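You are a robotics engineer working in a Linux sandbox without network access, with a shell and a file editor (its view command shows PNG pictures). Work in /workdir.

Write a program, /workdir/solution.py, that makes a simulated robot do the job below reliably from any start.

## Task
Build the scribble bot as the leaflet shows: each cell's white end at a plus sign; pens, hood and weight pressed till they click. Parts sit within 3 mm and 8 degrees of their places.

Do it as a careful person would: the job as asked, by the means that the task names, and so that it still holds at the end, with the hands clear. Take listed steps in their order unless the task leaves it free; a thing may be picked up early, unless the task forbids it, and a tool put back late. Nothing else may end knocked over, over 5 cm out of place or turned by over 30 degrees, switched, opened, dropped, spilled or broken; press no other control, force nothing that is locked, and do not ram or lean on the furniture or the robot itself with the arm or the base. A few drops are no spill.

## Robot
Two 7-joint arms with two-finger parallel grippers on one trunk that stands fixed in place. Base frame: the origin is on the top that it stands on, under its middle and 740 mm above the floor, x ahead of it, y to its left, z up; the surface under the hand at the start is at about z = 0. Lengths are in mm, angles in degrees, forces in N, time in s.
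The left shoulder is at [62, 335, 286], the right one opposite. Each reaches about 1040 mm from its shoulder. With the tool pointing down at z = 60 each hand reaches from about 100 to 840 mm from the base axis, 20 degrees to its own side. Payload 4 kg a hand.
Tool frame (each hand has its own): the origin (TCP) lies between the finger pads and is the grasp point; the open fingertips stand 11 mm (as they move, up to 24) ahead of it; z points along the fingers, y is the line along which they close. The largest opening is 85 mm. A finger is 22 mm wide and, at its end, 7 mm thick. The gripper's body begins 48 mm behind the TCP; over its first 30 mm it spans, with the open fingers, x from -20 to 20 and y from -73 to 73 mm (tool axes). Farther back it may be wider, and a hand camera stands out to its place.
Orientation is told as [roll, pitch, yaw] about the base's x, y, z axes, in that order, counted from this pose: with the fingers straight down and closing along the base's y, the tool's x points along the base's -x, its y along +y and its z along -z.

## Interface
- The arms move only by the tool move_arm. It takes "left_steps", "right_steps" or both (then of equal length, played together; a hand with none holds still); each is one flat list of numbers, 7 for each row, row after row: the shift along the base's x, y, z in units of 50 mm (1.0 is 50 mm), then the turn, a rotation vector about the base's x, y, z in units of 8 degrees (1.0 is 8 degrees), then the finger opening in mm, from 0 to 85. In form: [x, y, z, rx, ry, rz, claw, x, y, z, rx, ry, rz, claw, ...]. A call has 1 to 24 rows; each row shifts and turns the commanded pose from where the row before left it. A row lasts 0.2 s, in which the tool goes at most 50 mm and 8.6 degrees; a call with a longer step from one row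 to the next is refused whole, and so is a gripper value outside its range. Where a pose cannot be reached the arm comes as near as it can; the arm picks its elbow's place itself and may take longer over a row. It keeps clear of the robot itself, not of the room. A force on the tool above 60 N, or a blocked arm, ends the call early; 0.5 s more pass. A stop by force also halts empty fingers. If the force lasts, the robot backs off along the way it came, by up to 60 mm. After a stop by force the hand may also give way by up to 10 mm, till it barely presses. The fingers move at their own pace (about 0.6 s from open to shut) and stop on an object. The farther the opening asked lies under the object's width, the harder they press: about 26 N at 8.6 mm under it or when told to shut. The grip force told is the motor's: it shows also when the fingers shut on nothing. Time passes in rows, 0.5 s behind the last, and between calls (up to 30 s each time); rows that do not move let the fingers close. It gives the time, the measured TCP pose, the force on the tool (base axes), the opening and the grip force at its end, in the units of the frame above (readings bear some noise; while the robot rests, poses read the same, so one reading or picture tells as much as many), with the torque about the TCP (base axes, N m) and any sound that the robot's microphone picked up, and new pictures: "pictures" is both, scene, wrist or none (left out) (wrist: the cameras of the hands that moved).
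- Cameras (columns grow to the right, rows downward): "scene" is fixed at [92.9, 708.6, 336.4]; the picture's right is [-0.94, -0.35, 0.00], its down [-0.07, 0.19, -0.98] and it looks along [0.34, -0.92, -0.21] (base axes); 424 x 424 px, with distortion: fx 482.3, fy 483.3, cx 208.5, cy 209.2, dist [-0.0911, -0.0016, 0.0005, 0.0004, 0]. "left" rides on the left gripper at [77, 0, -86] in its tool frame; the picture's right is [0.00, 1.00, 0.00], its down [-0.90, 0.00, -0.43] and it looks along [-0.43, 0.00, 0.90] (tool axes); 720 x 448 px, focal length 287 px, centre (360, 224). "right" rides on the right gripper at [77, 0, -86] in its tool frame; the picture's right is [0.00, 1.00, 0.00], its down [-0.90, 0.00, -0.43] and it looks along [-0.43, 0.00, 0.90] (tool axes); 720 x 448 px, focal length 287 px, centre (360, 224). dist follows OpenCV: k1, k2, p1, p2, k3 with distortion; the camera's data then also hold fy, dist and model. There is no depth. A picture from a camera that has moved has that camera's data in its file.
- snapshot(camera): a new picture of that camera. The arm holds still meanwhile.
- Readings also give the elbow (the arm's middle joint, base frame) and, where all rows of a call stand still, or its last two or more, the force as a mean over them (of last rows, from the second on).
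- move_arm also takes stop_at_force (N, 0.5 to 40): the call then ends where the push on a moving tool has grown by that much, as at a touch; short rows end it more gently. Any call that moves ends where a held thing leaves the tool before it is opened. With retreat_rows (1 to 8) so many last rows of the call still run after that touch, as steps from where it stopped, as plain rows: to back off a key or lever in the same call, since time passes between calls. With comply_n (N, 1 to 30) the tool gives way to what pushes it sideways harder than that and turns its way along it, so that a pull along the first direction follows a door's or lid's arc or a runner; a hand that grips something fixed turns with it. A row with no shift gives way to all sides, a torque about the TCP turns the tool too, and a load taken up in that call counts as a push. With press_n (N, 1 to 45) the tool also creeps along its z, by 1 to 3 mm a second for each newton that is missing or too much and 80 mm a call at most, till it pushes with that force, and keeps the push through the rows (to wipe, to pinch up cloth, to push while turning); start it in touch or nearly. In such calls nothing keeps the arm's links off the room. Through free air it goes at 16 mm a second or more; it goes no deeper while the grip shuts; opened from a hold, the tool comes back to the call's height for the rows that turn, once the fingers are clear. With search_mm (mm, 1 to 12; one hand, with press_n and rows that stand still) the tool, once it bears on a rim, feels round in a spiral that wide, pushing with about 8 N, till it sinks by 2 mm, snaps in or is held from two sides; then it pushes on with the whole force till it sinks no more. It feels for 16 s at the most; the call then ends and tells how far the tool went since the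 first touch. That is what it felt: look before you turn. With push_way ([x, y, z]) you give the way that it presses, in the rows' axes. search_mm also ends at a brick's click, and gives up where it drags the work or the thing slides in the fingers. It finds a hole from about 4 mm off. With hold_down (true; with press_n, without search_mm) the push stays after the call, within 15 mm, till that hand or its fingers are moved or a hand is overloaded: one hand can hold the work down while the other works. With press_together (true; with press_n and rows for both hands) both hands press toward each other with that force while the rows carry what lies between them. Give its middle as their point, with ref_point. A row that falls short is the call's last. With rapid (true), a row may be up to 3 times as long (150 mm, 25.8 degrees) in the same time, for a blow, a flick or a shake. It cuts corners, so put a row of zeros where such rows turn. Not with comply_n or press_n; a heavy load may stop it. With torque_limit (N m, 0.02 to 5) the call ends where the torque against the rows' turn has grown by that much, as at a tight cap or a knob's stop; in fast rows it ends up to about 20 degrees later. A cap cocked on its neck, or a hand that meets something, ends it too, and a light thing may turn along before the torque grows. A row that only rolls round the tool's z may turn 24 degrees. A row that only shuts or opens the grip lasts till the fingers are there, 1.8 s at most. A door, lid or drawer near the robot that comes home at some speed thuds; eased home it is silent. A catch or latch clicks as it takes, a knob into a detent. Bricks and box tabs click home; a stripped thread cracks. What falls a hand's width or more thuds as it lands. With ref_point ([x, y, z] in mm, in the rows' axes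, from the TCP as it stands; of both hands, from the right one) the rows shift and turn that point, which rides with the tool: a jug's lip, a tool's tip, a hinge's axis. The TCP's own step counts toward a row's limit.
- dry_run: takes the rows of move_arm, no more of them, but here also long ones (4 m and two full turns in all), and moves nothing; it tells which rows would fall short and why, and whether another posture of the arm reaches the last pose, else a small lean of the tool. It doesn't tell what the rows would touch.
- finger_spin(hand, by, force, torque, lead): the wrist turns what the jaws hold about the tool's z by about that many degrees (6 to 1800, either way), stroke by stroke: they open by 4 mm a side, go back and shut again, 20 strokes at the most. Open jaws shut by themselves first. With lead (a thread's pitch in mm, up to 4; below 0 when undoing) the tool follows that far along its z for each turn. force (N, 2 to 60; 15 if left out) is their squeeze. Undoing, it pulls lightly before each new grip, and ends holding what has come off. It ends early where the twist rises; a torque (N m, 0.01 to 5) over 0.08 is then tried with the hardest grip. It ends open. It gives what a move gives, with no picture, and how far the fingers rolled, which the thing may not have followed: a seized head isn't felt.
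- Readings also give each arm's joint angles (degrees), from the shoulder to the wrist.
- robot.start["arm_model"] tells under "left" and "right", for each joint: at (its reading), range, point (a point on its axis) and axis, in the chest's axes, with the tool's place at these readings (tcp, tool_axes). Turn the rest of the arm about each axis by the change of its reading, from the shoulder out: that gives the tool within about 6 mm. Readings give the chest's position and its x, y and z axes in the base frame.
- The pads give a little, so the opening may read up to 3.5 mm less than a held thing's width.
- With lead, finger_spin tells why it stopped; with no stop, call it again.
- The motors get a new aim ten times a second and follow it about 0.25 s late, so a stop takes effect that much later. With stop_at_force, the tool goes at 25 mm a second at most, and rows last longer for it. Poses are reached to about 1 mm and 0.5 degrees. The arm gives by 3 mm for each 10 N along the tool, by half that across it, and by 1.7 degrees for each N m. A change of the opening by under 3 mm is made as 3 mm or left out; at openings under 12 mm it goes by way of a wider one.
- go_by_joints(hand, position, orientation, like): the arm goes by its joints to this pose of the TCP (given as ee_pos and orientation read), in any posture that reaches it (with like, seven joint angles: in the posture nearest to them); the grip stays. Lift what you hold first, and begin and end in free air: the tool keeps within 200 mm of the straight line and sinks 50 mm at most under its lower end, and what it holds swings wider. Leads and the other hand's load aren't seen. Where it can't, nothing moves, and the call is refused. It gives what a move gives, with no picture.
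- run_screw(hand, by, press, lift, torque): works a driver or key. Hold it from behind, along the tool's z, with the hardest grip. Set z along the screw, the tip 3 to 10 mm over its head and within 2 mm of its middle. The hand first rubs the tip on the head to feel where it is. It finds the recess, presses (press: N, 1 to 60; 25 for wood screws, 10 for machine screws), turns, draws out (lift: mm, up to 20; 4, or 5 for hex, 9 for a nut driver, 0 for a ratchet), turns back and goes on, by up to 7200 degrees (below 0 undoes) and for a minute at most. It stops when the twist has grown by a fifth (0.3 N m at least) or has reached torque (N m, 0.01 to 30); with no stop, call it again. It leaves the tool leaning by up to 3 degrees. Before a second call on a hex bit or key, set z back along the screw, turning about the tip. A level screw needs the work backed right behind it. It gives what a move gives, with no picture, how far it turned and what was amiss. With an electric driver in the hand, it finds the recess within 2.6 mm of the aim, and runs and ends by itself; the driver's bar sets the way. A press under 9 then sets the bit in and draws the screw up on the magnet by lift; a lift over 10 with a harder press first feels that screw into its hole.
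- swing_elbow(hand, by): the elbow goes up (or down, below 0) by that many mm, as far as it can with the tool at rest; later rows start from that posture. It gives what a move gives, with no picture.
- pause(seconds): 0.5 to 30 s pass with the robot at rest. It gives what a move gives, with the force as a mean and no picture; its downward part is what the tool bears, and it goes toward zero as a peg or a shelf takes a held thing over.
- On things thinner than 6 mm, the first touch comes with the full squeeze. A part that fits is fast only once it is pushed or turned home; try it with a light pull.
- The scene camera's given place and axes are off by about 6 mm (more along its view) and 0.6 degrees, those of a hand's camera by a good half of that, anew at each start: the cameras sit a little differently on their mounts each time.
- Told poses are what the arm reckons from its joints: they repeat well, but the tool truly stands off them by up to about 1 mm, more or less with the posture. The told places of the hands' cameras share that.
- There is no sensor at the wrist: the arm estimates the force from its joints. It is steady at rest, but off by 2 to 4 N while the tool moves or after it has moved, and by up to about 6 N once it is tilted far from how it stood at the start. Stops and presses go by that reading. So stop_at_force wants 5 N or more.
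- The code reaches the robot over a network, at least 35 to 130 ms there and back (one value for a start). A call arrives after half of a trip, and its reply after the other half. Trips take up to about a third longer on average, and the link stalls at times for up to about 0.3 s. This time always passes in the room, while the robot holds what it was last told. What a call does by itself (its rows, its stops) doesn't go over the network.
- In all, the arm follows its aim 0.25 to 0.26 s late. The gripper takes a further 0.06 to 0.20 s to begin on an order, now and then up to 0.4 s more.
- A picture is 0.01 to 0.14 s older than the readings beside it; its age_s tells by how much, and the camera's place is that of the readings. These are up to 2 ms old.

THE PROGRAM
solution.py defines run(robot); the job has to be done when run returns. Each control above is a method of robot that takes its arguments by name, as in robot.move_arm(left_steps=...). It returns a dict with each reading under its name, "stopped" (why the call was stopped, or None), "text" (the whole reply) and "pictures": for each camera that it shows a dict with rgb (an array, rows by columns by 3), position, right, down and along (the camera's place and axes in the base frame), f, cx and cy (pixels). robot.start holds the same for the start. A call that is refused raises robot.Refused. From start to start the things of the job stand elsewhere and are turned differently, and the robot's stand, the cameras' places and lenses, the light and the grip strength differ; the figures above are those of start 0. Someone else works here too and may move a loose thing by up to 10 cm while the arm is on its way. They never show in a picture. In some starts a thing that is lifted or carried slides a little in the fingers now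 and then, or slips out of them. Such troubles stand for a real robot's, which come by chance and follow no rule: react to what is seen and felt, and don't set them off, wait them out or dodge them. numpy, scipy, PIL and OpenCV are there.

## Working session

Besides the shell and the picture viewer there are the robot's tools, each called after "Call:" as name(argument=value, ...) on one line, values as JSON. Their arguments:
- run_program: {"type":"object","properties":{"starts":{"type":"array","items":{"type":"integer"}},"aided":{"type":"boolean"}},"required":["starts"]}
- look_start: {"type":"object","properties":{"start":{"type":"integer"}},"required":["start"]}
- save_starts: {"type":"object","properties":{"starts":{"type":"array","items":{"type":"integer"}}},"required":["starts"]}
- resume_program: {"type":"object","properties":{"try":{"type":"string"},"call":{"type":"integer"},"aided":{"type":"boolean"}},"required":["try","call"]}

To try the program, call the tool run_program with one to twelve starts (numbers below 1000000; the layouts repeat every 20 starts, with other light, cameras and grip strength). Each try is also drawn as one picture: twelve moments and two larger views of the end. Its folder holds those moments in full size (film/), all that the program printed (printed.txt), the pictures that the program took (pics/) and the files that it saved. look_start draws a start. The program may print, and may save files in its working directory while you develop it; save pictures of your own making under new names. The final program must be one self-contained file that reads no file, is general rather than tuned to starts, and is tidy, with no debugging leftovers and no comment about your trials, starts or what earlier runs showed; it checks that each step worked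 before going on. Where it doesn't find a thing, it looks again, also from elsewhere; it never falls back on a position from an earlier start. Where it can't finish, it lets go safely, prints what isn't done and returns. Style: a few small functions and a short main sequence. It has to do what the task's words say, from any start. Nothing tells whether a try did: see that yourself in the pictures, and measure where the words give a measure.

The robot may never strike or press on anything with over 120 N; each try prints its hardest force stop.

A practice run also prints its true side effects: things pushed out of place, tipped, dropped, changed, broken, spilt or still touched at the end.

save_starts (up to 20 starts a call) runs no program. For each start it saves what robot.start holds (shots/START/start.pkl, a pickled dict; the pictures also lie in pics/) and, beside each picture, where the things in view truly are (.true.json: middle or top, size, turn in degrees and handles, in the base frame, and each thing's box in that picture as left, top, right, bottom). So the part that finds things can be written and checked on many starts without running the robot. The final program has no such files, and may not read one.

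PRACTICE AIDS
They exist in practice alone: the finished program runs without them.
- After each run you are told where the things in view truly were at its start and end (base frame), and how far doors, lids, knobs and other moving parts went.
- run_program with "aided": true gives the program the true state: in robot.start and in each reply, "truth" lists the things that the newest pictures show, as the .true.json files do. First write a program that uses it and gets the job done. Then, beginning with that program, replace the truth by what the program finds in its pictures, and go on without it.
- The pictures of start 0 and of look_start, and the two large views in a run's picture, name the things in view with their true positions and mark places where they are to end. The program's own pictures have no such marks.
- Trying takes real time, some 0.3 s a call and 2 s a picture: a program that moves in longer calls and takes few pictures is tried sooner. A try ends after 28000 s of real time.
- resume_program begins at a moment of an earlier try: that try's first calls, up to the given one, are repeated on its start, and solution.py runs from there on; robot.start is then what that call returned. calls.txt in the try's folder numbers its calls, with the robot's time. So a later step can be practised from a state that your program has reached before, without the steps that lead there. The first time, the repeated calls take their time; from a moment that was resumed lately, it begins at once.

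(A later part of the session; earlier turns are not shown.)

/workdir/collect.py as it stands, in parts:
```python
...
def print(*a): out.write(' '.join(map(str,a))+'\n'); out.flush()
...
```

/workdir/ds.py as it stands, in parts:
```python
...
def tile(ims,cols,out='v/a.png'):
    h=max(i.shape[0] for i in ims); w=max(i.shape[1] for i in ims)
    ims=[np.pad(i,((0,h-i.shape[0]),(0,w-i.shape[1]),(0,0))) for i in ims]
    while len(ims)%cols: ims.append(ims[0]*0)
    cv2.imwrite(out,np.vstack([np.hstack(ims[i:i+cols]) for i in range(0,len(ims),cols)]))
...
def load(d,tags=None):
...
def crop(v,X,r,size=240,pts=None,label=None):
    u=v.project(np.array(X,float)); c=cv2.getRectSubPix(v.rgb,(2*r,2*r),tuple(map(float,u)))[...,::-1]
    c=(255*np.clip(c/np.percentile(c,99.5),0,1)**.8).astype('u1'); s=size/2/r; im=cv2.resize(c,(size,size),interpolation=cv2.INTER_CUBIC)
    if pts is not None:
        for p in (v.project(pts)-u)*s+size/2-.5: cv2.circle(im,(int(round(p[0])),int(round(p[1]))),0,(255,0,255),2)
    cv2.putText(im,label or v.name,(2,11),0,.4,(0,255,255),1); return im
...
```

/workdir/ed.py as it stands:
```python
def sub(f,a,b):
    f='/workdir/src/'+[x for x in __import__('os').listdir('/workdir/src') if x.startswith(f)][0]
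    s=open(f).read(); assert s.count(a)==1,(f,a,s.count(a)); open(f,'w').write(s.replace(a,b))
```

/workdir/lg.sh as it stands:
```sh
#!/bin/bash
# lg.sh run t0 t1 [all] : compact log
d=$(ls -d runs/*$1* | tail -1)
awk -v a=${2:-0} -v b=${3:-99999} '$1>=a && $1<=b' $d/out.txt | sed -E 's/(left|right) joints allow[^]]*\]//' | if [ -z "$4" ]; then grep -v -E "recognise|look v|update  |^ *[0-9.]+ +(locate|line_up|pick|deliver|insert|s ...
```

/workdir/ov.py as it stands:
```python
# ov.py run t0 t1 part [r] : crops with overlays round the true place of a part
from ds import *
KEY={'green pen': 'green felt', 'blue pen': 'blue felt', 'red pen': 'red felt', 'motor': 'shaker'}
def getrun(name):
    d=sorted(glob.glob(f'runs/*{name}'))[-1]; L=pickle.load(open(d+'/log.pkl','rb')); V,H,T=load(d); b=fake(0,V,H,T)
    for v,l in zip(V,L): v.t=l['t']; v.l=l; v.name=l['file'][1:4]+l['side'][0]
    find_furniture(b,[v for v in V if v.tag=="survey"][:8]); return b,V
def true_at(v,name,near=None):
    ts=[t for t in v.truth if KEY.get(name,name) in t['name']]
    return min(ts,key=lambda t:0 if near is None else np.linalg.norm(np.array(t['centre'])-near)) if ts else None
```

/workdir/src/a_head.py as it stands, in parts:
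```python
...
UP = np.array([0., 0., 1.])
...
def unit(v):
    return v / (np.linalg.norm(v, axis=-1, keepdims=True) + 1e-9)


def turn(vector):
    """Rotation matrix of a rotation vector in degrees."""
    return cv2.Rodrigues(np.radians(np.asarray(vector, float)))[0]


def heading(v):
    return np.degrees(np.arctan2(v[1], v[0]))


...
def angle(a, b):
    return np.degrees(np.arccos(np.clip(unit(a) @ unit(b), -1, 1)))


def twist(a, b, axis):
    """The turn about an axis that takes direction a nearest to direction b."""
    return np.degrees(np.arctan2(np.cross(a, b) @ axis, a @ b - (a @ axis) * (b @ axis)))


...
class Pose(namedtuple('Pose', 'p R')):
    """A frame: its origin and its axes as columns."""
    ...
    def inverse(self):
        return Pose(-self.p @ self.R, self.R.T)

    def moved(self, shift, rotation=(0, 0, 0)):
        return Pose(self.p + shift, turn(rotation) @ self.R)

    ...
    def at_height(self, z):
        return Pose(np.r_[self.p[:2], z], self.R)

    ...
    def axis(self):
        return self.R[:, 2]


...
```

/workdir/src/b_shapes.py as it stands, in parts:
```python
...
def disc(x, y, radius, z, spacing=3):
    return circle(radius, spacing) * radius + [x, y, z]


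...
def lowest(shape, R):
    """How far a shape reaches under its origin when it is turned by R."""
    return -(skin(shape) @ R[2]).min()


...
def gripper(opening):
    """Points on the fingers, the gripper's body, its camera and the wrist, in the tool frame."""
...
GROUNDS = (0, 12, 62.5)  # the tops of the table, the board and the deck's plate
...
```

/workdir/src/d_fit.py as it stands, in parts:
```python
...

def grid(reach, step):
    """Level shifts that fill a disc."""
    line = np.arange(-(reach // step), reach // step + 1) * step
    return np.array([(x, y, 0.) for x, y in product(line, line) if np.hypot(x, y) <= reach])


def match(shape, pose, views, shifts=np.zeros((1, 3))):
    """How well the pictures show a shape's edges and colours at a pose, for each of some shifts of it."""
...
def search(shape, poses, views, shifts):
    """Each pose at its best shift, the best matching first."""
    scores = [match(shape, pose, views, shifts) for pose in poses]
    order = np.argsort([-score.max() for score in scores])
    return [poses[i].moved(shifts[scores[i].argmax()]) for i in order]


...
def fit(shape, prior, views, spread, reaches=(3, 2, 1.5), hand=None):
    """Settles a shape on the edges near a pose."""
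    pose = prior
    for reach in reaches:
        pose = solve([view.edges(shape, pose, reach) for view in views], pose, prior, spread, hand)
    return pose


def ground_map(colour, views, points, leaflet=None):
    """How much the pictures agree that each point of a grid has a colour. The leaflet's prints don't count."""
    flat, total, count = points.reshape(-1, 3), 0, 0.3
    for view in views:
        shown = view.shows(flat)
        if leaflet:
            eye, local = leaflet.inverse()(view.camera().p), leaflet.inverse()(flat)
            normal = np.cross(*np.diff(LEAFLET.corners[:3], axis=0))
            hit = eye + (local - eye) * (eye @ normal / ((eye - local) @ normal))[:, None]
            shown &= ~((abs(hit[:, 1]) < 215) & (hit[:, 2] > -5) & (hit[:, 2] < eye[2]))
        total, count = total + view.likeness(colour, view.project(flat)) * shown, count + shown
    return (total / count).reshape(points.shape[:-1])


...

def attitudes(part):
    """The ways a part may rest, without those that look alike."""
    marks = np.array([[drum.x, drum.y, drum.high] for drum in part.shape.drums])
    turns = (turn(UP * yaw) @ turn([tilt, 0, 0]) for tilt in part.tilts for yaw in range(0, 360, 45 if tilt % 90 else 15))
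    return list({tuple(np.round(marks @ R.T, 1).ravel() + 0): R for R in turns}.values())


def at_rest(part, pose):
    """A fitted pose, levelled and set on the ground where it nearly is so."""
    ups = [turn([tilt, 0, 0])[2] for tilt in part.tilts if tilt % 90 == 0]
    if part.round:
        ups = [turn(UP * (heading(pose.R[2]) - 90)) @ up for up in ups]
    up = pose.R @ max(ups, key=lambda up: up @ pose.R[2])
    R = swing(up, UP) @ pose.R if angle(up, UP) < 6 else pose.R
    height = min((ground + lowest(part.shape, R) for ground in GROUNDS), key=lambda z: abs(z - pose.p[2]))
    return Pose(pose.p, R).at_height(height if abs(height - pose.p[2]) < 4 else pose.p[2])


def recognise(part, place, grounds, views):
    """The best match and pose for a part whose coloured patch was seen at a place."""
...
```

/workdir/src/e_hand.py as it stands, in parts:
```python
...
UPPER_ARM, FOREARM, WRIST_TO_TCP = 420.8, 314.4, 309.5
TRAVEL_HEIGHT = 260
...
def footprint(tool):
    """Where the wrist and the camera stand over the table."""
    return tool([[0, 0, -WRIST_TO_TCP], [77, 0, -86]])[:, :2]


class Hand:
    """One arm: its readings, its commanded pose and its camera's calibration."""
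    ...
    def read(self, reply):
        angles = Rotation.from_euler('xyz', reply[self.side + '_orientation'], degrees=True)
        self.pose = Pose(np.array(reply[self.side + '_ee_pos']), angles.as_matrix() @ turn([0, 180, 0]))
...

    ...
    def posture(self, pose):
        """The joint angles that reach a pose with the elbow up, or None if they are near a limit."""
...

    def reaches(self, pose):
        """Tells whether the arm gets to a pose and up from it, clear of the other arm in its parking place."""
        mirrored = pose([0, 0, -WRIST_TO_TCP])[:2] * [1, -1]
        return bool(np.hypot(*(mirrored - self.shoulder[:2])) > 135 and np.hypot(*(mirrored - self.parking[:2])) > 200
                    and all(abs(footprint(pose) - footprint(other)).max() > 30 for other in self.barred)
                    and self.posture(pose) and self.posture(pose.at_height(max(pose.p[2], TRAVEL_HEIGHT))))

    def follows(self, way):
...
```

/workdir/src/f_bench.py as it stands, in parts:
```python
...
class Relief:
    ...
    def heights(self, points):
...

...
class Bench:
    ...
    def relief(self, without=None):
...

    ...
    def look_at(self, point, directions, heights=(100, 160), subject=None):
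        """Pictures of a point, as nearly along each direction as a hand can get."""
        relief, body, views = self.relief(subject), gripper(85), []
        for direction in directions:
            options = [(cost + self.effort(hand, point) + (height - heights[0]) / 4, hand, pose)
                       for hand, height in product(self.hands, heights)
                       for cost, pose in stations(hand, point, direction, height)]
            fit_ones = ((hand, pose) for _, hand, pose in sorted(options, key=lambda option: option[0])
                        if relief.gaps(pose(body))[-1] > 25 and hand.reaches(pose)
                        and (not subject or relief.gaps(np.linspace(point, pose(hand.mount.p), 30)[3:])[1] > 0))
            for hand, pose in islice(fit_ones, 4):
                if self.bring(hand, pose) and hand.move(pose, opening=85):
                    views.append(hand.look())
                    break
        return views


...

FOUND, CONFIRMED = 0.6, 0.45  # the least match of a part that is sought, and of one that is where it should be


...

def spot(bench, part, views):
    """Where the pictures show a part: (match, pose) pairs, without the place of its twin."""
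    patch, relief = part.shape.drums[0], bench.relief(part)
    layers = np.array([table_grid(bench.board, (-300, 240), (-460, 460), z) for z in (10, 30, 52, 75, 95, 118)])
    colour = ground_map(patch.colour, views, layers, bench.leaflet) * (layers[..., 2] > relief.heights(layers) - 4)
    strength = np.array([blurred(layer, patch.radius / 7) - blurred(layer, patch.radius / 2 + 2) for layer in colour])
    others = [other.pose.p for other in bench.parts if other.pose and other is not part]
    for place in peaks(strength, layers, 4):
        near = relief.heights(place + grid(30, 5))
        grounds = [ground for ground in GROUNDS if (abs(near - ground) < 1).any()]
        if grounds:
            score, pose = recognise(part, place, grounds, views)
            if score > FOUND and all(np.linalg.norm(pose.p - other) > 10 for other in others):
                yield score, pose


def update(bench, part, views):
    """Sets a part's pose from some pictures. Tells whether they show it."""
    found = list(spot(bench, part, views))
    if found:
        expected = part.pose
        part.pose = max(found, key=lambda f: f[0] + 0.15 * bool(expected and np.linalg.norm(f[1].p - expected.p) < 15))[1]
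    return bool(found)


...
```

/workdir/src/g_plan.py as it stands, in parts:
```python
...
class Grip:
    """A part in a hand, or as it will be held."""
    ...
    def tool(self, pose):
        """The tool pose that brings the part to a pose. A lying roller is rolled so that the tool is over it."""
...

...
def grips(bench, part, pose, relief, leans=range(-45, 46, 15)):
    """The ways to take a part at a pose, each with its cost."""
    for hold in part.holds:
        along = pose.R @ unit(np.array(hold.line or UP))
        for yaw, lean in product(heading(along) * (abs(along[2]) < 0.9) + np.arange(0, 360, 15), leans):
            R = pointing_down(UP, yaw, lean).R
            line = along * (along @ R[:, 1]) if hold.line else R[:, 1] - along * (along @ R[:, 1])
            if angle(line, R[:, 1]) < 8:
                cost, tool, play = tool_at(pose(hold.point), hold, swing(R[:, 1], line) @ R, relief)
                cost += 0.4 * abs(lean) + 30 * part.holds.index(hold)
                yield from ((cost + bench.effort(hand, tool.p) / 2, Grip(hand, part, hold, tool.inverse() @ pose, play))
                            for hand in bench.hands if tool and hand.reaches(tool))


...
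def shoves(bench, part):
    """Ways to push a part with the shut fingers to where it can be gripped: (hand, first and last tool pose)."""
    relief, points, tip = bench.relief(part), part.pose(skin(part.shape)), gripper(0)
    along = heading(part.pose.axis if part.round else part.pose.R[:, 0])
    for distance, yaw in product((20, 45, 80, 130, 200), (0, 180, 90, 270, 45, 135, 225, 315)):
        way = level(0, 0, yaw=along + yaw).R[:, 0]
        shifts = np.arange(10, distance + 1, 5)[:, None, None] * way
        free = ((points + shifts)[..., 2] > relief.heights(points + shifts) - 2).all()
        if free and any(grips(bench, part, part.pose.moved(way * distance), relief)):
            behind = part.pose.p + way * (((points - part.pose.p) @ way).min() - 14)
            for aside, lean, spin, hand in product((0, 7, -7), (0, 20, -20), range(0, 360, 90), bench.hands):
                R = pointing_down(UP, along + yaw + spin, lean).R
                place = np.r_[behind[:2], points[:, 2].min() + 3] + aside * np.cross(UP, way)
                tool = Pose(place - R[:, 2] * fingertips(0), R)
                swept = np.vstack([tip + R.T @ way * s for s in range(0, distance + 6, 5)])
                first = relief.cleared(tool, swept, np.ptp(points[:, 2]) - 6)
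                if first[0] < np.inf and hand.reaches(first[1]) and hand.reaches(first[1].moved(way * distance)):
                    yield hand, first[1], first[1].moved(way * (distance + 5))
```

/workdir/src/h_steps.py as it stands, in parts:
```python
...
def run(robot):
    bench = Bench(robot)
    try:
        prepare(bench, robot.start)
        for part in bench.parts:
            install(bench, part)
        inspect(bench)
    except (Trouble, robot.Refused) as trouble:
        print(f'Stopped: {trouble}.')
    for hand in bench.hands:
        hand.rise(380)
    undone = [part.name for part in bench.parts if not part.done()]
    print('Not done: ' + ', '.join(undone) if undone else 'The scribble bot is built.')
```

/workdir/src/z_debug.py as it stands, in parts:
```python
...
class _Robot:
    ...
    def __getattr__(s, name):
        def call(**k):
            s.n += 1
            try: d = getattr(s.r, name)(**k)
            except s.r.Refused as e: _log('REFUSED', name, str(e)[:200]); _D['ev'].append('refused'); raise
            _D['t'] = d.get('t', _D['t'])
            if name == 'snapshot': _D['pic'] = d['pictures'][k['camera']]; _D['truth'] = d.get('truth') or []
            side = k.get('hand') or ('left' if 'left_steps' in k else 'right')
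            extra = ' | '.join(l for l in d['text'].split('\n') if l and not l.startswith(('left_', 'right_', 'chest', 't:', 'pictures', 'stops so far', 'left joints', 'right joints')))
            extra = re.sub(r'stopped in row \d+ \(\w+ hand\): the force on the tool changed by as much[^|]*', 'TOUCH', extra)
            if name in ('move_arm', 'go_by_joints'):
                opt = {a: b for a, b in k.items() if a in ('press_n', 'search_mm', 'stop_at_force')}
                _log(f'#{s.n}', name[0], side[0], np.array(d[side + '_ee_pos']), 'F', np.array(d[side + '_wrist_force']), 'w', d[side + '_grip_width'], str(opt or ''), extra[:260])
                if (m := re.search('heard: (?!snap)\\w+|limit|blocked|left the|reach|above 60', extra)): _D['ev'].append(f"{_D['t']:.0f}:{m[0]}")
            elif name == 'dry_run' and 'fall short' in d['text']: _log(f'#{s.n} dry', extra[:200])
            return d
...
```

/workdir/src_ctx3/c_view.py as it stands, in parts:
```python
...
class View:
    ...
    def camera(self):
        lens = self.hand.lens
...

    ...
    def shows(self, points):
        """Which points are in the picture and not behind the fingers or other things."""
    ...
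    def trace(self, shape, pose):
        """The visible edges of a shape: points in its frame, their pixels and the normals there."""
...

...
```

```bash
cd /workdir && cat > t28.py <<'E'
from ds import *
import collections
L=pickle.load(open('runs/017_start1/reach.pkl','rb'))
st=pickle.load(open('shots/1/start.pkl','rb'))
class R: start=st
H={s:Hand(R,s,[]) for s in('left','right')}
def raw(self,pose):
        reach = pose([0, 0, -WRIST_TO_TCP]) - self.shoulder
        length = np.linalg.norm(reach)
        across = unit(np.cross(UP, reach))
        lift = np.arccos((UPPER_ARM ** 2 + length ** 2 - FOREARM ** 2) / (2 * UPPER_ARM * length))
        upper = turn(-across * np.degrees(lift)) @ unit(reach)
        fore = unit(reach - UPPER_ARM * upper)
        bend = unit(np.cross(fore, pose.axis))
        joints = [-self.sign * heading(reach), twist(UP, upper, across), 0, angle(upper, fore),
                  self.sign * twist(across, bend, fore), angle(fore, pose.axis),
                  self.sign * twist(-bend, pose.R[:, 1], pose.axis)]
        return length,reach,np.round(joints)
why=collections.Counter()
for side,pose,j,txt in L:
    pose=Pose(*pose); l,r,jj=raw(H[side],pose); bad=j is None or 'fall short' in txt
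    k=(l<260, r[0]<-.2*abs(r[1]), np.hypot(*r[:2])<120, abs(jj[4])>=100, jj[5]<=20, jj[5]>=113, abs(jj[6])>=166)
    why[(tuple(map(int,k)),bad)]+=1
    if bad: print(side,pose.p,'len',round(l),r,jj,j,txt[:260].replace('\n',' '))
for k in sorted(why): print(k,why[k])
E
python3 t28.py
```

```text
left [289.28 135.71  38.  ] len 237 [  15.55 -234.71  -28.95] [ 86.  49.   0. 146. 100.  46. 158.] [84.8, 1.6, -1.3, 134.4, 52.4, 62.3, -128.5] left hand would fall short: row 4, 5 (row 4: joint 4, 7 at its end (1 is at the shoulder); short by 40.0 mm and 0.0 degrees; another posture of the arm reaches the last pose)
left [149.48 343.19  38.  ] len 247 [ 132.8  -206.56  -28.95] [ 57.  49.   0. 144.  29.  33.  -9.] None it found no way there; nothing moved
left [320.12 203.84  38.  ] len 243 [  67.77 -231.2   -28.95] [ 74.  49.   0. 145.  94.  44. 160.] [70.9, 2.6, -2.8, 133.7, 50.0, 65.2, -131.6] left hand would fall short: row 4, 5 (row 4: joint 4, 7 at its end (1 is at the shoulder); short by 30.0 mm and 0.0 degrees; another posture of the arm reaches the last pose)
left [113.06 365.69  38.  ] len 249 [ 218.51 -114.87  -28.95] [ 28.  49.   0. 144.  18.  33.  -6.] None it found no way there; nothing moved
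left [162.67 152.79  38.  ] len 332 [ -60.75 -325.07  -28.95] [ 101.   47.    0.  129.   36.   48. -177.] [98.5, 13.6, -2.7, 119.8, 26.2, 85.6, -153.5] left hand would fall short: row 3, 4, 5 (row 3: the arm would meet the robot's body; short by 22.0 mm and 0.0 degrees; no clear posture reaches the last pose from here; it does with the tool turned by [8.0, 7.0, 11.0] degrees about the base axes)
left [351.18 346.47  38.  ] len 250 [ 176.95 -173.64  -28.95] [ 44.  49.   0. 144.  90.  44. 162.] [51.4, 3.1, 8.2, 133.0, 49.2, 65.1, -131.2] left hand would fall short: row 5 (row 5: joint 4, 7 at its end (1 is at the shoulder); short by 45.0 mm and 0.0 degrees; another posture of the arm reaches the last pose)
right [ 201.96 -121.3    38.  ] len 316 [-57.65 309.52 -28.95] [ 101.   47.    0.  132.   53.   46. -179.] [101.1, 11.6, 1.1, 122.7, 35.7, 78.7, -143.7] right hand would fall short: row 5 (row 5: the arm would meet the robot's body; short by 18.0 mm and 0.0 degrees; no clear posture reaches the last pose from here; it does with the tool turned by [10.0, -5.0, 11.0] degrees about the base axes)
right [ 155.43 -282.42   38.  ] len 237 [ 184.28 -146.52  -28.95] [-38.  49.   0. 146. -37.  32.  13.] None it found no way there; nothing moved
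right [ 183.82 -317.52   38.  ] len 259 [103.61 235.16 -28.95] [ 66.  48.   0. 142.  35.  36.  -8.] None it found no way there; nothing moved
right [ 127.49 -243.86   38.  ] len 261 [258.96  -9.56 -28.95] [  -2.   48.    0.  142.  -31.   36. -173.] None it found no way there; nothing moved
((0, 0, 0, 0, 0, 0, 1), False) 106
((0, 0, 0, 0, 0, 0, 1), True) 3
((0, 0, 0, 0, 1, 0, 0), False) 138
((0, 0, 0, 0, 1, 0, 1), False) 1
((0, 0, 0, 1, 0, 0, 0), False) 2
((0, 0, 0, 1, 0, 0, 1), False) 1
((0, 0, 0, 1, 1, 0, 0), False) 1
((1, 0, 0, 0, 0, 0, 0), False) 11
((1, 0, 0, 0, 0, 0, 0), True) 6
((1, 0, 0, 0, 0, 0, 1), False) 10
((1, 0, 0, 0, 1, 0, 0), False) 40
((1, 0, 0, 0, 1, 0, 1), False) 4
((1, 0, 0, 1, 0, 0, 0), False) 6
((1, 0, 0, 1, 0, 0, 0), True) 1
((1, 0, 0, 1, 0, 0, 1), False) 3
((1, 0, 0, 1, 1, 0, 0), False) 6
((1, 0, 0, 1, 1, 0, 1), False) 1
```

```bash
cd /workdir && cp -r src src_ctx4
grep -h "recognise ->" runs/01[456]*/out.txt | awk '{print $4}' | tr -d '[' | python3 -c "
import sys,numpy as np
x=np.array([float(l) for l in sys.stdin]); print(np.histogram(x,np.arange(0,1.35,.05)))"; cat t16.py | head -40; ls runs
```

```text
(array([  4,  40, 115,  79,  93, 104,  70,  59,  53,  42,  31,  28,  14,
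        25,  33,  68,  88,  50,  55,  35,  16,  11,   2,   0,   0,   0]), array([0.  , 0.05, 0.1 , 0.15, 0.2 , 0.25, 0.3 , 0.35, 0.4 , 0.45, 0.5 ,
       0.55, 0.6 , 0.65, 0.7 , 0.75, 0.8 , 0.85, 0.9 , 0.95, 1.  , 1.05,
       1.1 , 1.15, 1.2 , 1.25, 1.3 ]))
from ds import *
import __main__
KEY={'green pen': 'green felt', 'blue pen': 'blue felt', 'red pen': 'red felt', 'motor': 'shaker'}
rec=recognise; LOG=[]
def recognise(*a):
    r=rec(*a); LOG.append(r); return r
import ds; ds.recognise=recognise
def err(p,pose,T):
    ts=[t for t in T if KEY.get(p.name,p.name) in t['name']]
    c=pose.p+(pose.axis*4.4 if p.name=='motor' else 0); t=min(ts,key=lambda t:np.linalg.norm(c-t['centre'])); return c-t['centre'],t
for d in (sys.argv[2:] or RUNS+['runs/012_start1']):
    V,H,T=load(d); b=fake(0,V,H,T)
    for h in H.values():
        W=[v for v in V if v.hand is h and v.tag[:3]=='cal']; pts=b.deck(grid(145,5)+UP*12); tn=np.vstack([sample(v.tones,v.project(pts[v.shows(pts)])) for v in W]); h.board_tone=np.median(tn[tn[:,0]<tn[:,1]],0)
    W=[v for v in V if v.tag=='survey'][:8]; find_furniture(b,W); o=[]
    for p in b.parts:
        LOG.clear()
        if sys.argv[1]=='s': ok=update(b,p,W)
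        else:
            C=[v for v in V if v.tag==p.name.replace('blue ','')]; C=C[3:] if p is b.parts[1] else C[:3]
            if not C: continue
            ok=update(b,p,C)
        good=[s for s,q in LOG if np.linalg.norm(err(p,q,T)[0])<8]; bad=[s for s,q in LOG if np.linalg.norm(err(p,q,T)[0])>=8]
        e,t=err(p,p.pose,T) if ok else (None,None)
        o.append(f"{p.name[0]}:{max(good+[0]):.2f}/{max(bad+[0]):.2f}"+(f"[{e[0]:.1f},{e[1]:.1f},{e[2]:.1f}]t{angle(p.pose.axis,UP):.0f}" if ok else ' MISS'))
    print(d[-2:],' '.join(o))
002_start1
003_start0
004_start0
005_start0
006_start0
007_start11
007_start7
008_start15
008_start5
008_start7
009_start25
010_start23
010_start29
010_start30
010_start31
010_start33
010_start34
010_start36
010_start37
011_start0
012_start1
013_start1
014_start10
014_start11
014_start2
014_start7
015_start11
015_start14
015_start16
015_start17
015_start2
015_start7
016_start12
016_start13
016_start3
016_start8
017_start1
```

```bash
cd /workdir && python3 - <<'E'
from ed import sub
sub('d','''    flat, total, count = points.reshape(-1, 3), 0, 0.3
''','''    flat, total, count = points.reshape(-1, 3), np.zeros(points.size // 3), 0.3
''')
sub('d','''def grid(reach, step):
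    """Level shifts that fill a disc."""
    line = np.arange(-(reach // step), reach // step + 1) * step
    return np.array([(x, y, 0.) for x, y in product(line, line) if np.hypot(x, y) <= reach])
''','''def grid(reach, step, ball=False):
    """Shifts that fill a level disc, or a ball."""
    line = np.arange(-(reach // step), reach // step + 1.) * step
    shifts = np.array(list(product(line, line, line if ball else [0])))
    return shifts[np.linalg.norm(shifts, axis=1) <= reach]
''')
s=open('src/d_fit.py').read()
a=s.index('def attitudes(part):'); b=s.index('def at_rest(')
s=s[:a]+'''def placings(part, place, attitudes):
    """Poses with a part's coloured patch at a place, for each (yaw, pitch, tilt) that doesn't look like another."""
    patch, marks = part.shape.drums[0], np.array([[drum.x, drum.y, drum.high] for drum in part.shape.drums])
    turns = Rotation.from_euler('ZYX', list(attitudes), degrees=True).as_matrix()
    distinct = {tuple(np.round(marks @ R.T, 1).ravel() + 0): R for R in turns}.values()
    return [Pose(place - R @ [patch.x, patch.y, (patch.low + patch.high) / 2], R) for R in distinct]


def resting(part, place, relief, views):
    """Guesses for a part that stands or lies as it usually does, or where it is expected."""
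    near = relief.heights(place + grid(30, 5))
    attitudes = ((yaw, 0, tilt) for tilt in part.tilts for yaw in range(0, 360, 45 if tilt % 90 else 15))
    poses = [pose.at_height(ground + lowest(part.shape, pose.R)) for pose in placings(part, place, attitudes)
             for ground in GROUNDS if (abs(near - ground) < 1).any()]
    poses += [part.pose] if part.pose and np.linalg.norm((part.pose.p - place)[:2]) < 30 else []
    return search(part.shape, poses, views, grid(14, 2))


def askew(part, place, relief, views):
    """Guesses for a part that leans on something."""
    points = place + grid(27, 3, ball=True)
    colour = ground_map(part.shape.drums[0].colour, views, points)
    attitudes = (product(range(0, 360, 15), [0], range(0, 181, 15)) if part.round
                 else product(range(0, 360, 30), (-40, -20, 0, 20, 40), range(0, 360, 45)))
    poses = placings(part, points[colour >= 0.8 * colour.max()].mean(0), attitudes)
    poses = [pose for pose in poses if pose.p[2] > lowest(part.shape, pose.R) - 10]
    return search(part.shape, poses, views, grid(7, 2, ball=True))


'''+s[b:]
a=s.index('def recognise(')
s=s[:a]+'''def recognise(part, place, relief, views, guesses):
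    """The best match and pose for a part whose coloured patch was seen at a place."""
    views = sorted(views, key=lambda v: np.linalg.norm(v.camera().p - place) + 1e3 * ~v.shows(place[None])[0])[:3]
    fits = [fit(part.shape, pose, views, (3, 3, 3, 10, 10, 10)) for pose in guesses(part, place, relief, views)[:6]]
    scores = [match(part.shape, pose, views)[0] + 0.005 * pose.axis[2] for pose in fits]
    return (max(scores), at_rest(part, fits[np.argmax(scores)])) if fits else (0, None)


'''
open('src/d_fit.py','w').write(s)
sub('f','''FOUND, CONFIRMED = 0.6, 0.45  # the least match of a part that is sought, and of one that is where it should be
''','''SURE, FOUND, CONFIRMED = 0.8, 0.6, 0.45  # matches: beyond doubt, the least for a part sought, and for one expected
''')
sub('f','def spot(bench, part, views):','def spot(bench, part, views, guesses):')
sub('f','''        near = relief.heights(place + grid(30, 5))
        grounds = [ground for ground in GROUNDS if (abs(near - ground) < 1).any()]
        if grounds:
            score, pose = recognise(part, place, grounds, views)
            if score > FOUND and all(np.linalg.norm(pose.p - other) > 10 for other in others):
                yield score, pose
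''','''        score, pose = recognise(part, place, relief, views, guesses)
        if score > FOUND and all(np.linalg.norm(pose.p - other) > 10 for other in others):
            yield score, pose
''')
sub('f','''    found = list(spot(bench, part, views))
''','''    found = list(spot(bench, part, views, resting))
    if not any(score > SURE for score, _ in found):
        found += [(score - 0.06, pose) for score, pose in spot(bench, part, views, askew) if score > FOUND + 0.06]
''')
sub('f','''        relief, body, views = self.relief(subject), gripper(85), []
''','''        relief, body, views = self.relief(subject), gripper(85), []
        spot = np.r_[point[:2], max(point[2], relief.heights(point) + 4)]
''')
sub('f','np.linspace(point, pose(hand.mount.p), 30)[3:])[1] > 0))','np.linspace(spot, pose(hand.mount.p), 30)[3:])[1] > 0))')
sub('f','spot = np.r_','top = np.r_'); sub('f','np.linspace(spot,','np.linspace(top,')
sub('e','''    def reaches(self, pose):
        """Tells whether the arm gets to a pose and up from it, clear of the other arm in its parking place."""
        mirrored = pose([0, 0, -WRIST_TO_TCP])[:2] * [1, -1]
        return bool(np.hypot(*(mirrored - self.shoulder[:2])) > 135 and np.hypot(*(mirrored - self.parking[:2])) > 200
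                    and all(abs(footprint(pose) - footprint(other)).max() > 30 for other in self.barred)
                    and self.posture(pose) and self.posture(pose.at_height(max(pose.p[2], TRAVEL_HEIGHT))))
''','''    def reaches(self, pose, strained=False):
        """Tells whether the arm gets down to a pose, clear of the other arm in its parking place.

        Strained, it may have to swing its elbow on the way.
        """
        wrist = pose([0, 0, -WRIST_TO_TCP])
        mirrored = wrist[:2] * [1, -1]
        return bool(np.hypot(*(mirrored - self.shoulder[:2])) > 135 and np.hypot(*(mirrored - self.parking[:2])) > 200
                    and all(abs(footprint(pose) - footprint(other)).max() > 30 for other in self.barred)
                    and (248 < np.linalg.norm(wrist - self.shoulder) < 500 and strained or self.posture(pose))
                    and self.posture(pose.at_height(max(pose.p[2], TRAVEL_HEIGHT))))
''')
sub('g','''                yield from ((cost + bench.effort(hand, tool.p) / 2, Grip(hand, part, hold, tool.inverse() @ pose, play))
                            for hand in bench.hands if tool and hand.reaches(tool))
''','''                for hand in bench.hands:
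                    if tool and hand.reaches(tool, strained=True):
                        effort = bench.effort(hand, tool.p) / 2 + 60 * (not hand.posture(tool))
                        yield cost + effort, Grip(hand, part, hold, tool.inverse() @ pose, play)
''')
sub('g','''hand.reaches(first[1]) and hand.reaches(first[1].moved(way * distance)):''','''all(hand.reaches(first[1].moved(way * s), strained=True) for s in (0, distance)):''')
E
cat > t29.py <<'E'
# t29.py run t0 t1 partindex : update() on the views in a time window
from ov import *
import ds
b,V=getrun(sys.argv[1]); W=[v for v in V if float(sys.argv[2])<=v.t<=float(sys.argv[3])]; p=b.parts[int(sys.argv[4])]
print([v.name+v.tag[:3] for v in W])
rec=ds.recognise
def r2(*a):
    t=time.time(); r=rec(*a); print(a[-1].__name__,a[1],round(r[0],2),r[1] and (r[1].p,r[1].axis),round(time.time()-t,1)); return r
ds.recognise=r2
print(update(b,p,W), [ (t['centre'],t.get('tilt'),t.get('yaw')) for v in W for t in [true_at(v,p.name)] if t][-1:])
if p.pose: tile([crop(v,p.pose.p,70,300,p.pose(v.trace(p.shape,p.pose)[0])) for v in W if v.shows(p.pose.p[None])[0]][:4],4)
E
./lg.sh 016_start8 0 9999 all | grep -n -E "DROP|update ->|survey ->|Stopped" | tail -14
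```

```text
681:1004.0 DROP hood <[305.3 -206.5 177.9] ax[2 -26 -97] hx95>
704:1032.9 update -> True hood <[299.4 -245. 28.5] ax[0 0 100] hx-15> TRUTH[299.0, -245.0, 29.0] yaw-67.0 tilt0 err[0.4 -0. -0.5] 
722:1069.1 update -> True hood <[299.4 -244.9 28.5] ax[0 0 100] hx-15> TRUTH[299.0, -245.0, 29.0] yaw-67.0 tilt0 err[0.4 0.1 -0.5] 
798:1188.6 update -> True green pen <[385.8 155.4 57. ] ax[0 0 100] hx-14> TRUTH[385.0, 155.0, 57.0] yaw-90.0 tilt0 err[0.8 0.4 0. ] 
816:1205.7 DROP green pen <[369.8 96.9 226.7] ax[0 0 -100] hx-13>
839:1232.0 update -> False green pen <[369.5 96.6 30. ] ax[0 0 100] hx18> TRUTH[376.0, 101.0, 38.0] yaw-105.0 tilt55 err[-6.5 -4.4 -8. ] 
869:1285.9 survey -> [v99 v100 v101 v102 v103 v104 v105 v106] 
874:1285.9 update -> False green pen None 
904:1359.3 survey -> [v107 v108 v109 v110 v111 v112 v113 v114] 
910:1359.3 update -> False green pen None 
940:1411.5 survey -> [v115 v116 v117 v118 v119 v120 v121 v122] 
945:1411.5 update -> False green pen None 
975:1461.8 survey -> [v123 v124 v125 v126 v127 v128 v129 v130] 
980:1461.8 update -> False green pen None 
```

```bash
cd /workdir && python3 t29.py 016_start8 1206 1232 4 && cp v/a.png v/b.png; python3 t29.py 016_start8 1233 1286 4;  python3 t29.py 016_start8 1287 1360 4
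```

```text
['096lloc', '097lloc', '098lloc']
resting [374.12 120.91  52.01] 0.26 (array([393.39, 145.89,  20.  ]), array([-0.26, -0.97,  0.  ])) 0.3
resting [410.14  96.94 118.  ] 0.14 (array([406.47, 139.78,  20.  ]), array([-0.01, -1.  , -0.  ])) 0.3
resting [366.09 144.89  95.01] 0.34 (array([372.32, 138.57,  57.  ]), array([ 0., -0.,  1.])) 0.3
resting [342.15  84.87 118.  ] 0.28 (array([346.29,  45.18,  70.5 ]), array([ 0.02,  1.  , -0.  ])) 0.4
askew [374.12 120.91  52.01] 0.74 (array([376.68,  99.88,  36.16]), array([-0.01,  0.85,  0.52])) 1.3
askew [410.14  96.94 118.  ] 0.38 (array([415.5 ,  91.95, 149.96]), array([-0.19,  0.19, -0.96])) 1.3
askew [366.09 144.89  95.01] 0.58 (array([368.36, 166.11, 103.21]), array([ 0.03, -0.85, -0.52])) 1.3
askew [342.15  84.87 118.  ] 0.45 (array([322.23,  74.77, 152.79]), array([ 0.49,  0.13, -0.86])) 1.3
True [([376.0, 101.0, 38.0], 55, -105.0)]
['099rsur', '100rsur', '101rsur', '102rsur', '103lsur', '104lsur', '105lsur', '106lsur']
resting [374.12 120.91  52.01] 0.28 (array([366.48, 141.03,  24.44]), array([ 0.03, -1.  , -0.  ])) 0.3
resting [513.76 449.06  52.03] 0.53 (array([551.07, 470.13,   8.  ]), array([-0.87, -0.5 , -0.  ])) 0.3
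resting [565.82 397.11  75.03] 0 None 0.0
resting [545.8  413.08 118.03] 0 None 0.0
askew [374.12 120.91  52.01] 0.87 (array([375.58, 100.74,  39.39]), array([-0.04,  0.8 ,  0.59])) 1.4
askew [513.76 449.06  52.03] 0.51 (array([512.41, 455.48,  83.17]), array([ 0.07, -0.24, -0.97])) 1.1
askew [565.82 397.11  75.03] 0.53 (array([578.78, 382.88,  51.55]), array([-0.42,  0.27,  0.87])) 1.3
askew [545.8  413.08 118.03] 0.49 (array([546.08, 425.94, 150.03]), array([ 0.15, -0.47, -0.87])) 1.2
True [([376.0, 101.0, 38.0], 55, -105.0)]
['107rsur', '108rsur', '109rsur', '110rsur', '111lsur', '112lsur', '113lsur', '114lsur']
resting [374.12 120.91  52.01] 0.31 (array([379.65,  91.03,  20.  ]), array([ 0.21,  0.98, -0.  ])) 0.3
resting [505.79 421.05  30.03] 0.37 (array([510.7 , 455.14,   6.2 ]), array([ 0.15, -0.98,  0.15])) 0.3
resting [509.76 457.05  30.03] 0.51 (array([500.64, 487.02,   8.  ]), array([ 0.7 , -0.71,  0.  ])) 0.3
resting [553.91 317.1   52.02] 0.32 (array([545.81, 310.54,  45.  ]), array([-0., -0.,  1.])) 0.3
askew [374.12 120.91  52.01] 0.83 (array([376.95, 101.22,  39.76]), array([-0.06,  0.8 ,  0.6 ])) 1.3
askew [505.79 421.05  30.03] 0.51 (array([532.45, 447.66,  23.81]), array([-0.63, -0.58,  0.51])) 1.0
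askew [509.76 457.05  30.03] 0.62 (array([490.02, 480.53,  38.41]), array([ 0.66, -0.75,  0.  ])) 0.9
askew [553.91 317.1   52.02] 0.6 (array([563.44, 339.64,  29.65]), array([-0.35, -0.68,  0.64])) 1.1
True [([376.0, 101.0, 38.0], 55, -105.0)]
```

View /workdir/v/b.png

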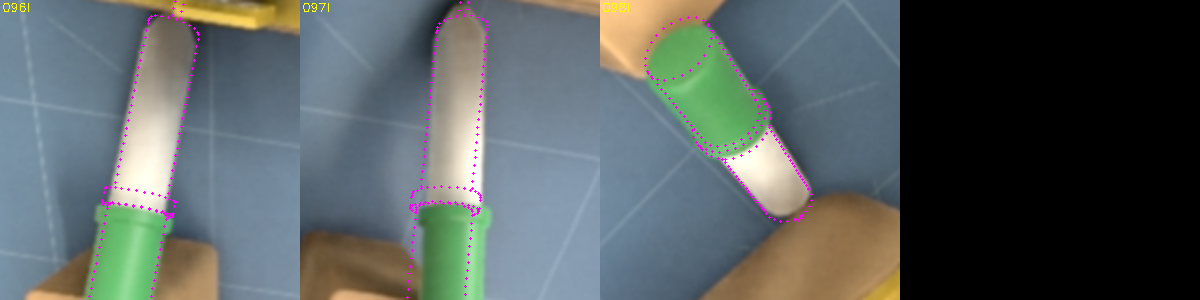

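```bash
cd /workdir && python3 - <<'E'
from ed import sub
sub('d','''    fits = [fit(part.shape, pose, views, (3, 3, 3, 10, 10, 10)) for pose in guesses(part, place, relief, views)[:6]]
    scores = [match(part.shape, pose, views)[0] + 0.005 * pose.axis[2] for pose in fits]
    return (max(scores), at_rest(part, fits[np.argmax(scores)])) if fits else (0, None)
''','''    best, poses = (0, None), guesses(part, place, relief, views)[:6]
    for _ in range(3):
        fits = [fit(part.shape, pose, views, (3, 3, 3, 10, 10, 10)) for pose in poses]
        best = max([best] + [(match(part.shape, pose, views)[0] + 0.005 * pose.axis[2], pose) for pose in fits],
                   key=itemgetter(0))
        poses = search(part.shape, [best[1]], views, grid(6, 1.5, ball=True)) if best[1] else []
    return best[0], best[1] and at_rest(part, best[1])
''')
E
python3 t29.py 016_start8 1206 1232 4 | tail -5;  python3 t29.py 016_start8 1287 1360 4 | tail -5; sed -i 's/good=\[s for s,q in LOG if np/good=[s for s,q in LOG if q and np/; s/bad=\[s for s,q in LOG if np/bad=[s for s,q in LOG if q and np/' t16.py; nproc; (python3 t16.py s > o1.txt &  python3 t16.py c > o2.txt; wait); cat o1.txt o2.txt
```

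```text
askew [374.12 120.91  52.01] 0.82 (array([376.4 ,  99.94,  37.81]), array([-0.03,  0.83,  0.56])) 1.5
askew [410.14  96.94 118.  ] 0.38 (array([415.5 ,  91.95, 149.96]), array([-0.19,  0.19, -0.96])) 1.3
askew [366.09 144.89  95.01] 0.62 (array([367.95, 167.9 , 104.9 ]), array([ 0.03, -0.87, -0.5 ])) 1.4
askew [342.15  84.87 118.  ] 0.46 (array([322.28,  74.82, 152.69]), array([ 0.49,  0.13, -0.86])) 1.4
True [([376.0, 101.0, 38.0], 55, -105.0)]
askew [374.12 120.91  52.01] 0.83 (array([376.95, 101.22,  39.76]), array([-0.06,  0.8 ,  0.6 ])) 1.4
askew [505.79 421.05  30.03] 0.51 (array([532.45, 447.66,  23.81]), array([-0.63, -0.58,  0.51])) 1.1
askew [509.76 457.05  30.03] 0.62 (array([490.02, 480.53,  38.41]), array([ 0.66, -0.75,  0.  ])) 1.1
askew [553.91 317.1   52.02] 0.6 (array([570.16, 341.1 ,  21.9 ]), array([-0.35, -0.69,  0.64])) 1.3
True [([376.0, 101.0, 38.0], 55, -105.0)]
2
25 c:0.92/0.17[-0.9,-0.1,-0.1]t90 c:0.92/0.17[-0.5,0.8,-0.1]t90 m:0.82/0.40[-0.3,0.4,-0.3]t0 h:0.89/0.56[0.7,-0.2,-0.5]t0 g:0.90/0.36[0.4,-0.1,0.0]t0 b:0.88/0.48[0.4,-0.1,0.0]t0 r:0.81/0.32[1.1,-0.9,0.0]t0 w:0.99/0.44[-0.1,-0.2,0.0]t0
23 c:0.86/0.53[-0.1,1.7,-0.1]t90 c:0.87/0.53[-0.2,-0.1,-4.1]t70 m:0.80/0.41[5.0,1.1,-0.6]t19 h:0.91/0.19[2.7,4.0,2.2]t8 g:0.90/0.39[-0.1,0.6,0.0]t0 b:0.87/0.39[0.2,0.8,0.0]t0 r:0.78/0.66[0.1,0.7,0.0]t0 w:1.03/0.42[1.9,3.3,-5.5]t0
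29 c:0.85/0.63[-0.0,1.1,-0.1]t90 c:0.84/0.63[-0.1,1.4,-0.1]t90 m:0.81/0.70[0.1,0.1,-0.3]t0 h:1.04/0.07[1.0,0.0,0.3]t90 g:0.88/0.37[0.9,-0.4,0.0]t0 b:0.87/0.37[0.8,-0.3,0.0]t0 r:0.71/0.60[0.4,-0.3,0.0]t0 w:0.92/0.44[-0.9,0.6,0.0]t0
30 c:0.84/0.41[-0.9,-1.2,-0.0]t90 c:0.84/0.41[0.9,-1.7,-0.1]t90 m:0.78/0.86[3.6,-7.1,-1.6]t160 h:0.92/0.60[-0.4,-0.3,-0.5]t0 g:0.87/0.31[0.2,-1.5,0.0]t0 b:0.86/0.39[0.5,-1.3,0.0]t0 r:0.72/0.61[1.0,-1.4,0.0]t0 w:0.73/0.27[-0.3,0.1,0.4]t90
31 c:0.90/0.23[-0.9,0.6,-0.0]t90 c:0.90/0.51[-0.6,0.6,-0.1]t90 m:0.74/0.61[-0.3,-0.0,-0.3]t90 h:0.87/0.82[-1.0,0.9,-0.5]t0 g:0.87/0.43[-0.4,0.9,0.0]t0 b:0.86/0.43[-0.2,-0.4,0.0]t0 r:0.71/0.48[0.4,0.8,0.0]t0 w:0.98/0.41[-0.4,-0.0,0.0]t0
33 c:0.87/0.62[0.9,0.7,-0.1]t90 c:0.87/0.62[-0.3,-0.1,-0.1]t90 m:0.82/0.24[4.4,2.1,-0.5]t19 h:0.98/0.60[-0.2,-0.8,-0.5]t0 g:0.87/0.36[1.2,-0.0,0.0]t0 b:0.88/0.43[0.5,0.1,0.0]t0 r:0.72/0.41[0.2,0.3,0.0]t0 w:0.99/0.36[0.3,-1.2,0.0]t0
34 c:0.76/0.61[0.1,0.5,-0.1]t90 c:0.76/0.60[0.2,0.6,-0.0]t90 m:0.78/0.81[-0.2,-0.6,-0.3]t0 h:1.02/0.36[-0.5,-0.9,-0.5]t0 g:0.87/0.36[-0.1,0.1,0.0]t0 b:0.85/0.34[0.1,0.0,0.0]t0 r:0.70/0.39[-0.8,-0.2,0.0]t0 w:0.85/0.55[-1.2,-0.1,0.0]t0
36 c:0.89/0.51[1.0,1.0,-0.0]t90 c:0.89/0.44[1.8,1.1,-0.1]t90 m:0.80/0.84[0.4,0.2,-0.3]t0 h:0.98/0.73[-0.9,-0.6,-0.1]t22 g:0.86/0.61[0.6,0.4,0.0]t0 b:0.91/0.47[1.7,0.1,0.0]t0 r:0.76/0.49[1.9,-0.0,0.0]t0 w:0.95/0.59[-0.2,-0.9,0.0]t0
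37 c:0.80/0.49[0.4,-0.1,-0.0]t90 c:0.80/0.49[1.0,0.8,-0.1]t90 m:0.78/0.85[3.3,5.7,-8.0]t163 h:0.85/0.27[-1.0,-1.3,-0.5]t0 g:0.85/0.45[-1.0,0.8,0.0]t0 b:0.86/0.42[0.3,0.4,0.0]t0 r:0.73/0.44[-0.4,0.7,0.0]t0 w:0.76/0.47[-0.5,0.0,0.4]t90
t1 c:0.86/0.52[0.9,0.3,-0.1]t90 c:0.86/0.52[1.9,-0.5,-1.1]t90 m:0.68/0.47[-0.0,-0.0,-0.3]t0 h:0.89/0.15[-0.3,0.5,-0.5]t0 g:0.80/0.48[0.8,-0.2,0.0]t0 b:0.82/0.41[0.7,-0.8,0.0]t0 r:0.82/0.30[0.5,0.1,0.0]t0 w:0.95/0.49[-0.3,0.1,0.0]t0
25 c:0.95/0.33[-1.1,-0.5,-0.1]t90 c:0.97/0.14[-0.5,0.8,-0.1]t90 m:0.92/0.65[0.1,-0.1,-0.3]t0 h:1.00/0.67[0.7,0.1,-0.5]t0 b:0.88/0.27[0.3,-0.1,0.0]t0 w:1.00/0.31[0.1,0.3,0.0]t0
23 c:0.94/0.35[0.9,0.9,-0.1]t90 c:0.92/0.61[0.3,1.3,-0.1]t90 m:0.90/0.55[0.1,0.6,-0.3]t0 h:1.00/0.45[-0.2,0.4,-0.5]t0 b:0.89/0.27[0.1,0.9,0.0]t0 w:1.00/0.28[0.2,0.5,0.0]t0
29 c:0.91/0.44[-0.2,0.7,-0.1]t90 c:0.86/0.18[-0.2,0.6,-0.1]t90 m:0.95/0.42[0.2,0.2,-0.3]t0 h:0.99/0.53[0.3,-0.4,0.3]t90 b:0.85/0.25[0.1,-0.1,0.0]t0 w:1.02/0.29[0.0,0.6,0.0]t0
30 c:0.87/0.39[-0.6,-1.3,-0.1]t90 c:0.78/0.67[0.7,-1.8,-0.1]t90 m:0.82/0.29[0.3,0.2,-0.3]t0 h:0.94/0.50[0.3,0.4,-0.5]t0 b:0.85/0.23[0.1,-0.7,0.0]t0 w:0.76/0.55[0.5,0.4,0.4]t90
31 c:0.89/0.24[-0.5,-0.5,-0.1]t90 c:0.89/0.27[-1.3,-0.4,-0.1]t90 m:0.75/0.49[-0.2,0.2,-0.2]t90 h:0.96/0.64[0.1,0.2,-0.5]t0 b:0.88/0.24[-0.3,0.5,0.0]t0 w:1.00/0.30[-0.2,0.4,0.0]t0
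33 c:0.90/0.51[-0.4,-0.8,-0.1]t90 c:0.88/0.42[1.3,0.6,-0.1]t90 m:0.76/0.50[0.8,-0.5,-0.3]t0 h:1.02/0.55[0.4,-0.2,-0.5]t0 b:0.85/0.23[0.5,-0.1,0.0]t0 w:1.04/0.40[0.7,0.2,0.0]t0
34 c:0.62/0.54[0.1,0.7,-0.1]t90 c:0.84/0.54 MISS m:0.76/0.74[-0.2,-0.2,-0.3]t0 h:0.96/0.49[0.0,-0.0,-0.5]t0 b:0.85/0.31[-0.3,0.4,0.0]t0 w:0.87/0.42[-0.3,-0.3,0.0]t0
36 c:0.92/0.40[1.1,0.6,-0.0]t90 c:0.93/0.39[1.7,-0.1,-0.1]t90 m:0.85/0.40[1.1,-0.9,-0.3]t0 h:0.95/0.54[-0.3,-0.7,-0.0]t22 b:0.89/0.25[1.1,-0.4,0.0]t0 w:0.99/0.40[0.7,-0.5,0.0]t0
37 c:0.86/0.26[0.4,-0.9,-0.1]t90 c:0.90/0.42[1.0,0.2,-0.1]t90 m:0.75/0.74[-0.1,-0.0,-0.3]t0 h:0.93/0.38[0.1,-0.1,-0.5]t0 b:0.86/0.25[-0.0,0.0,0.0]t0 w:0.75/0.47[-0.5,0.3,0.4]t90
t1 
```

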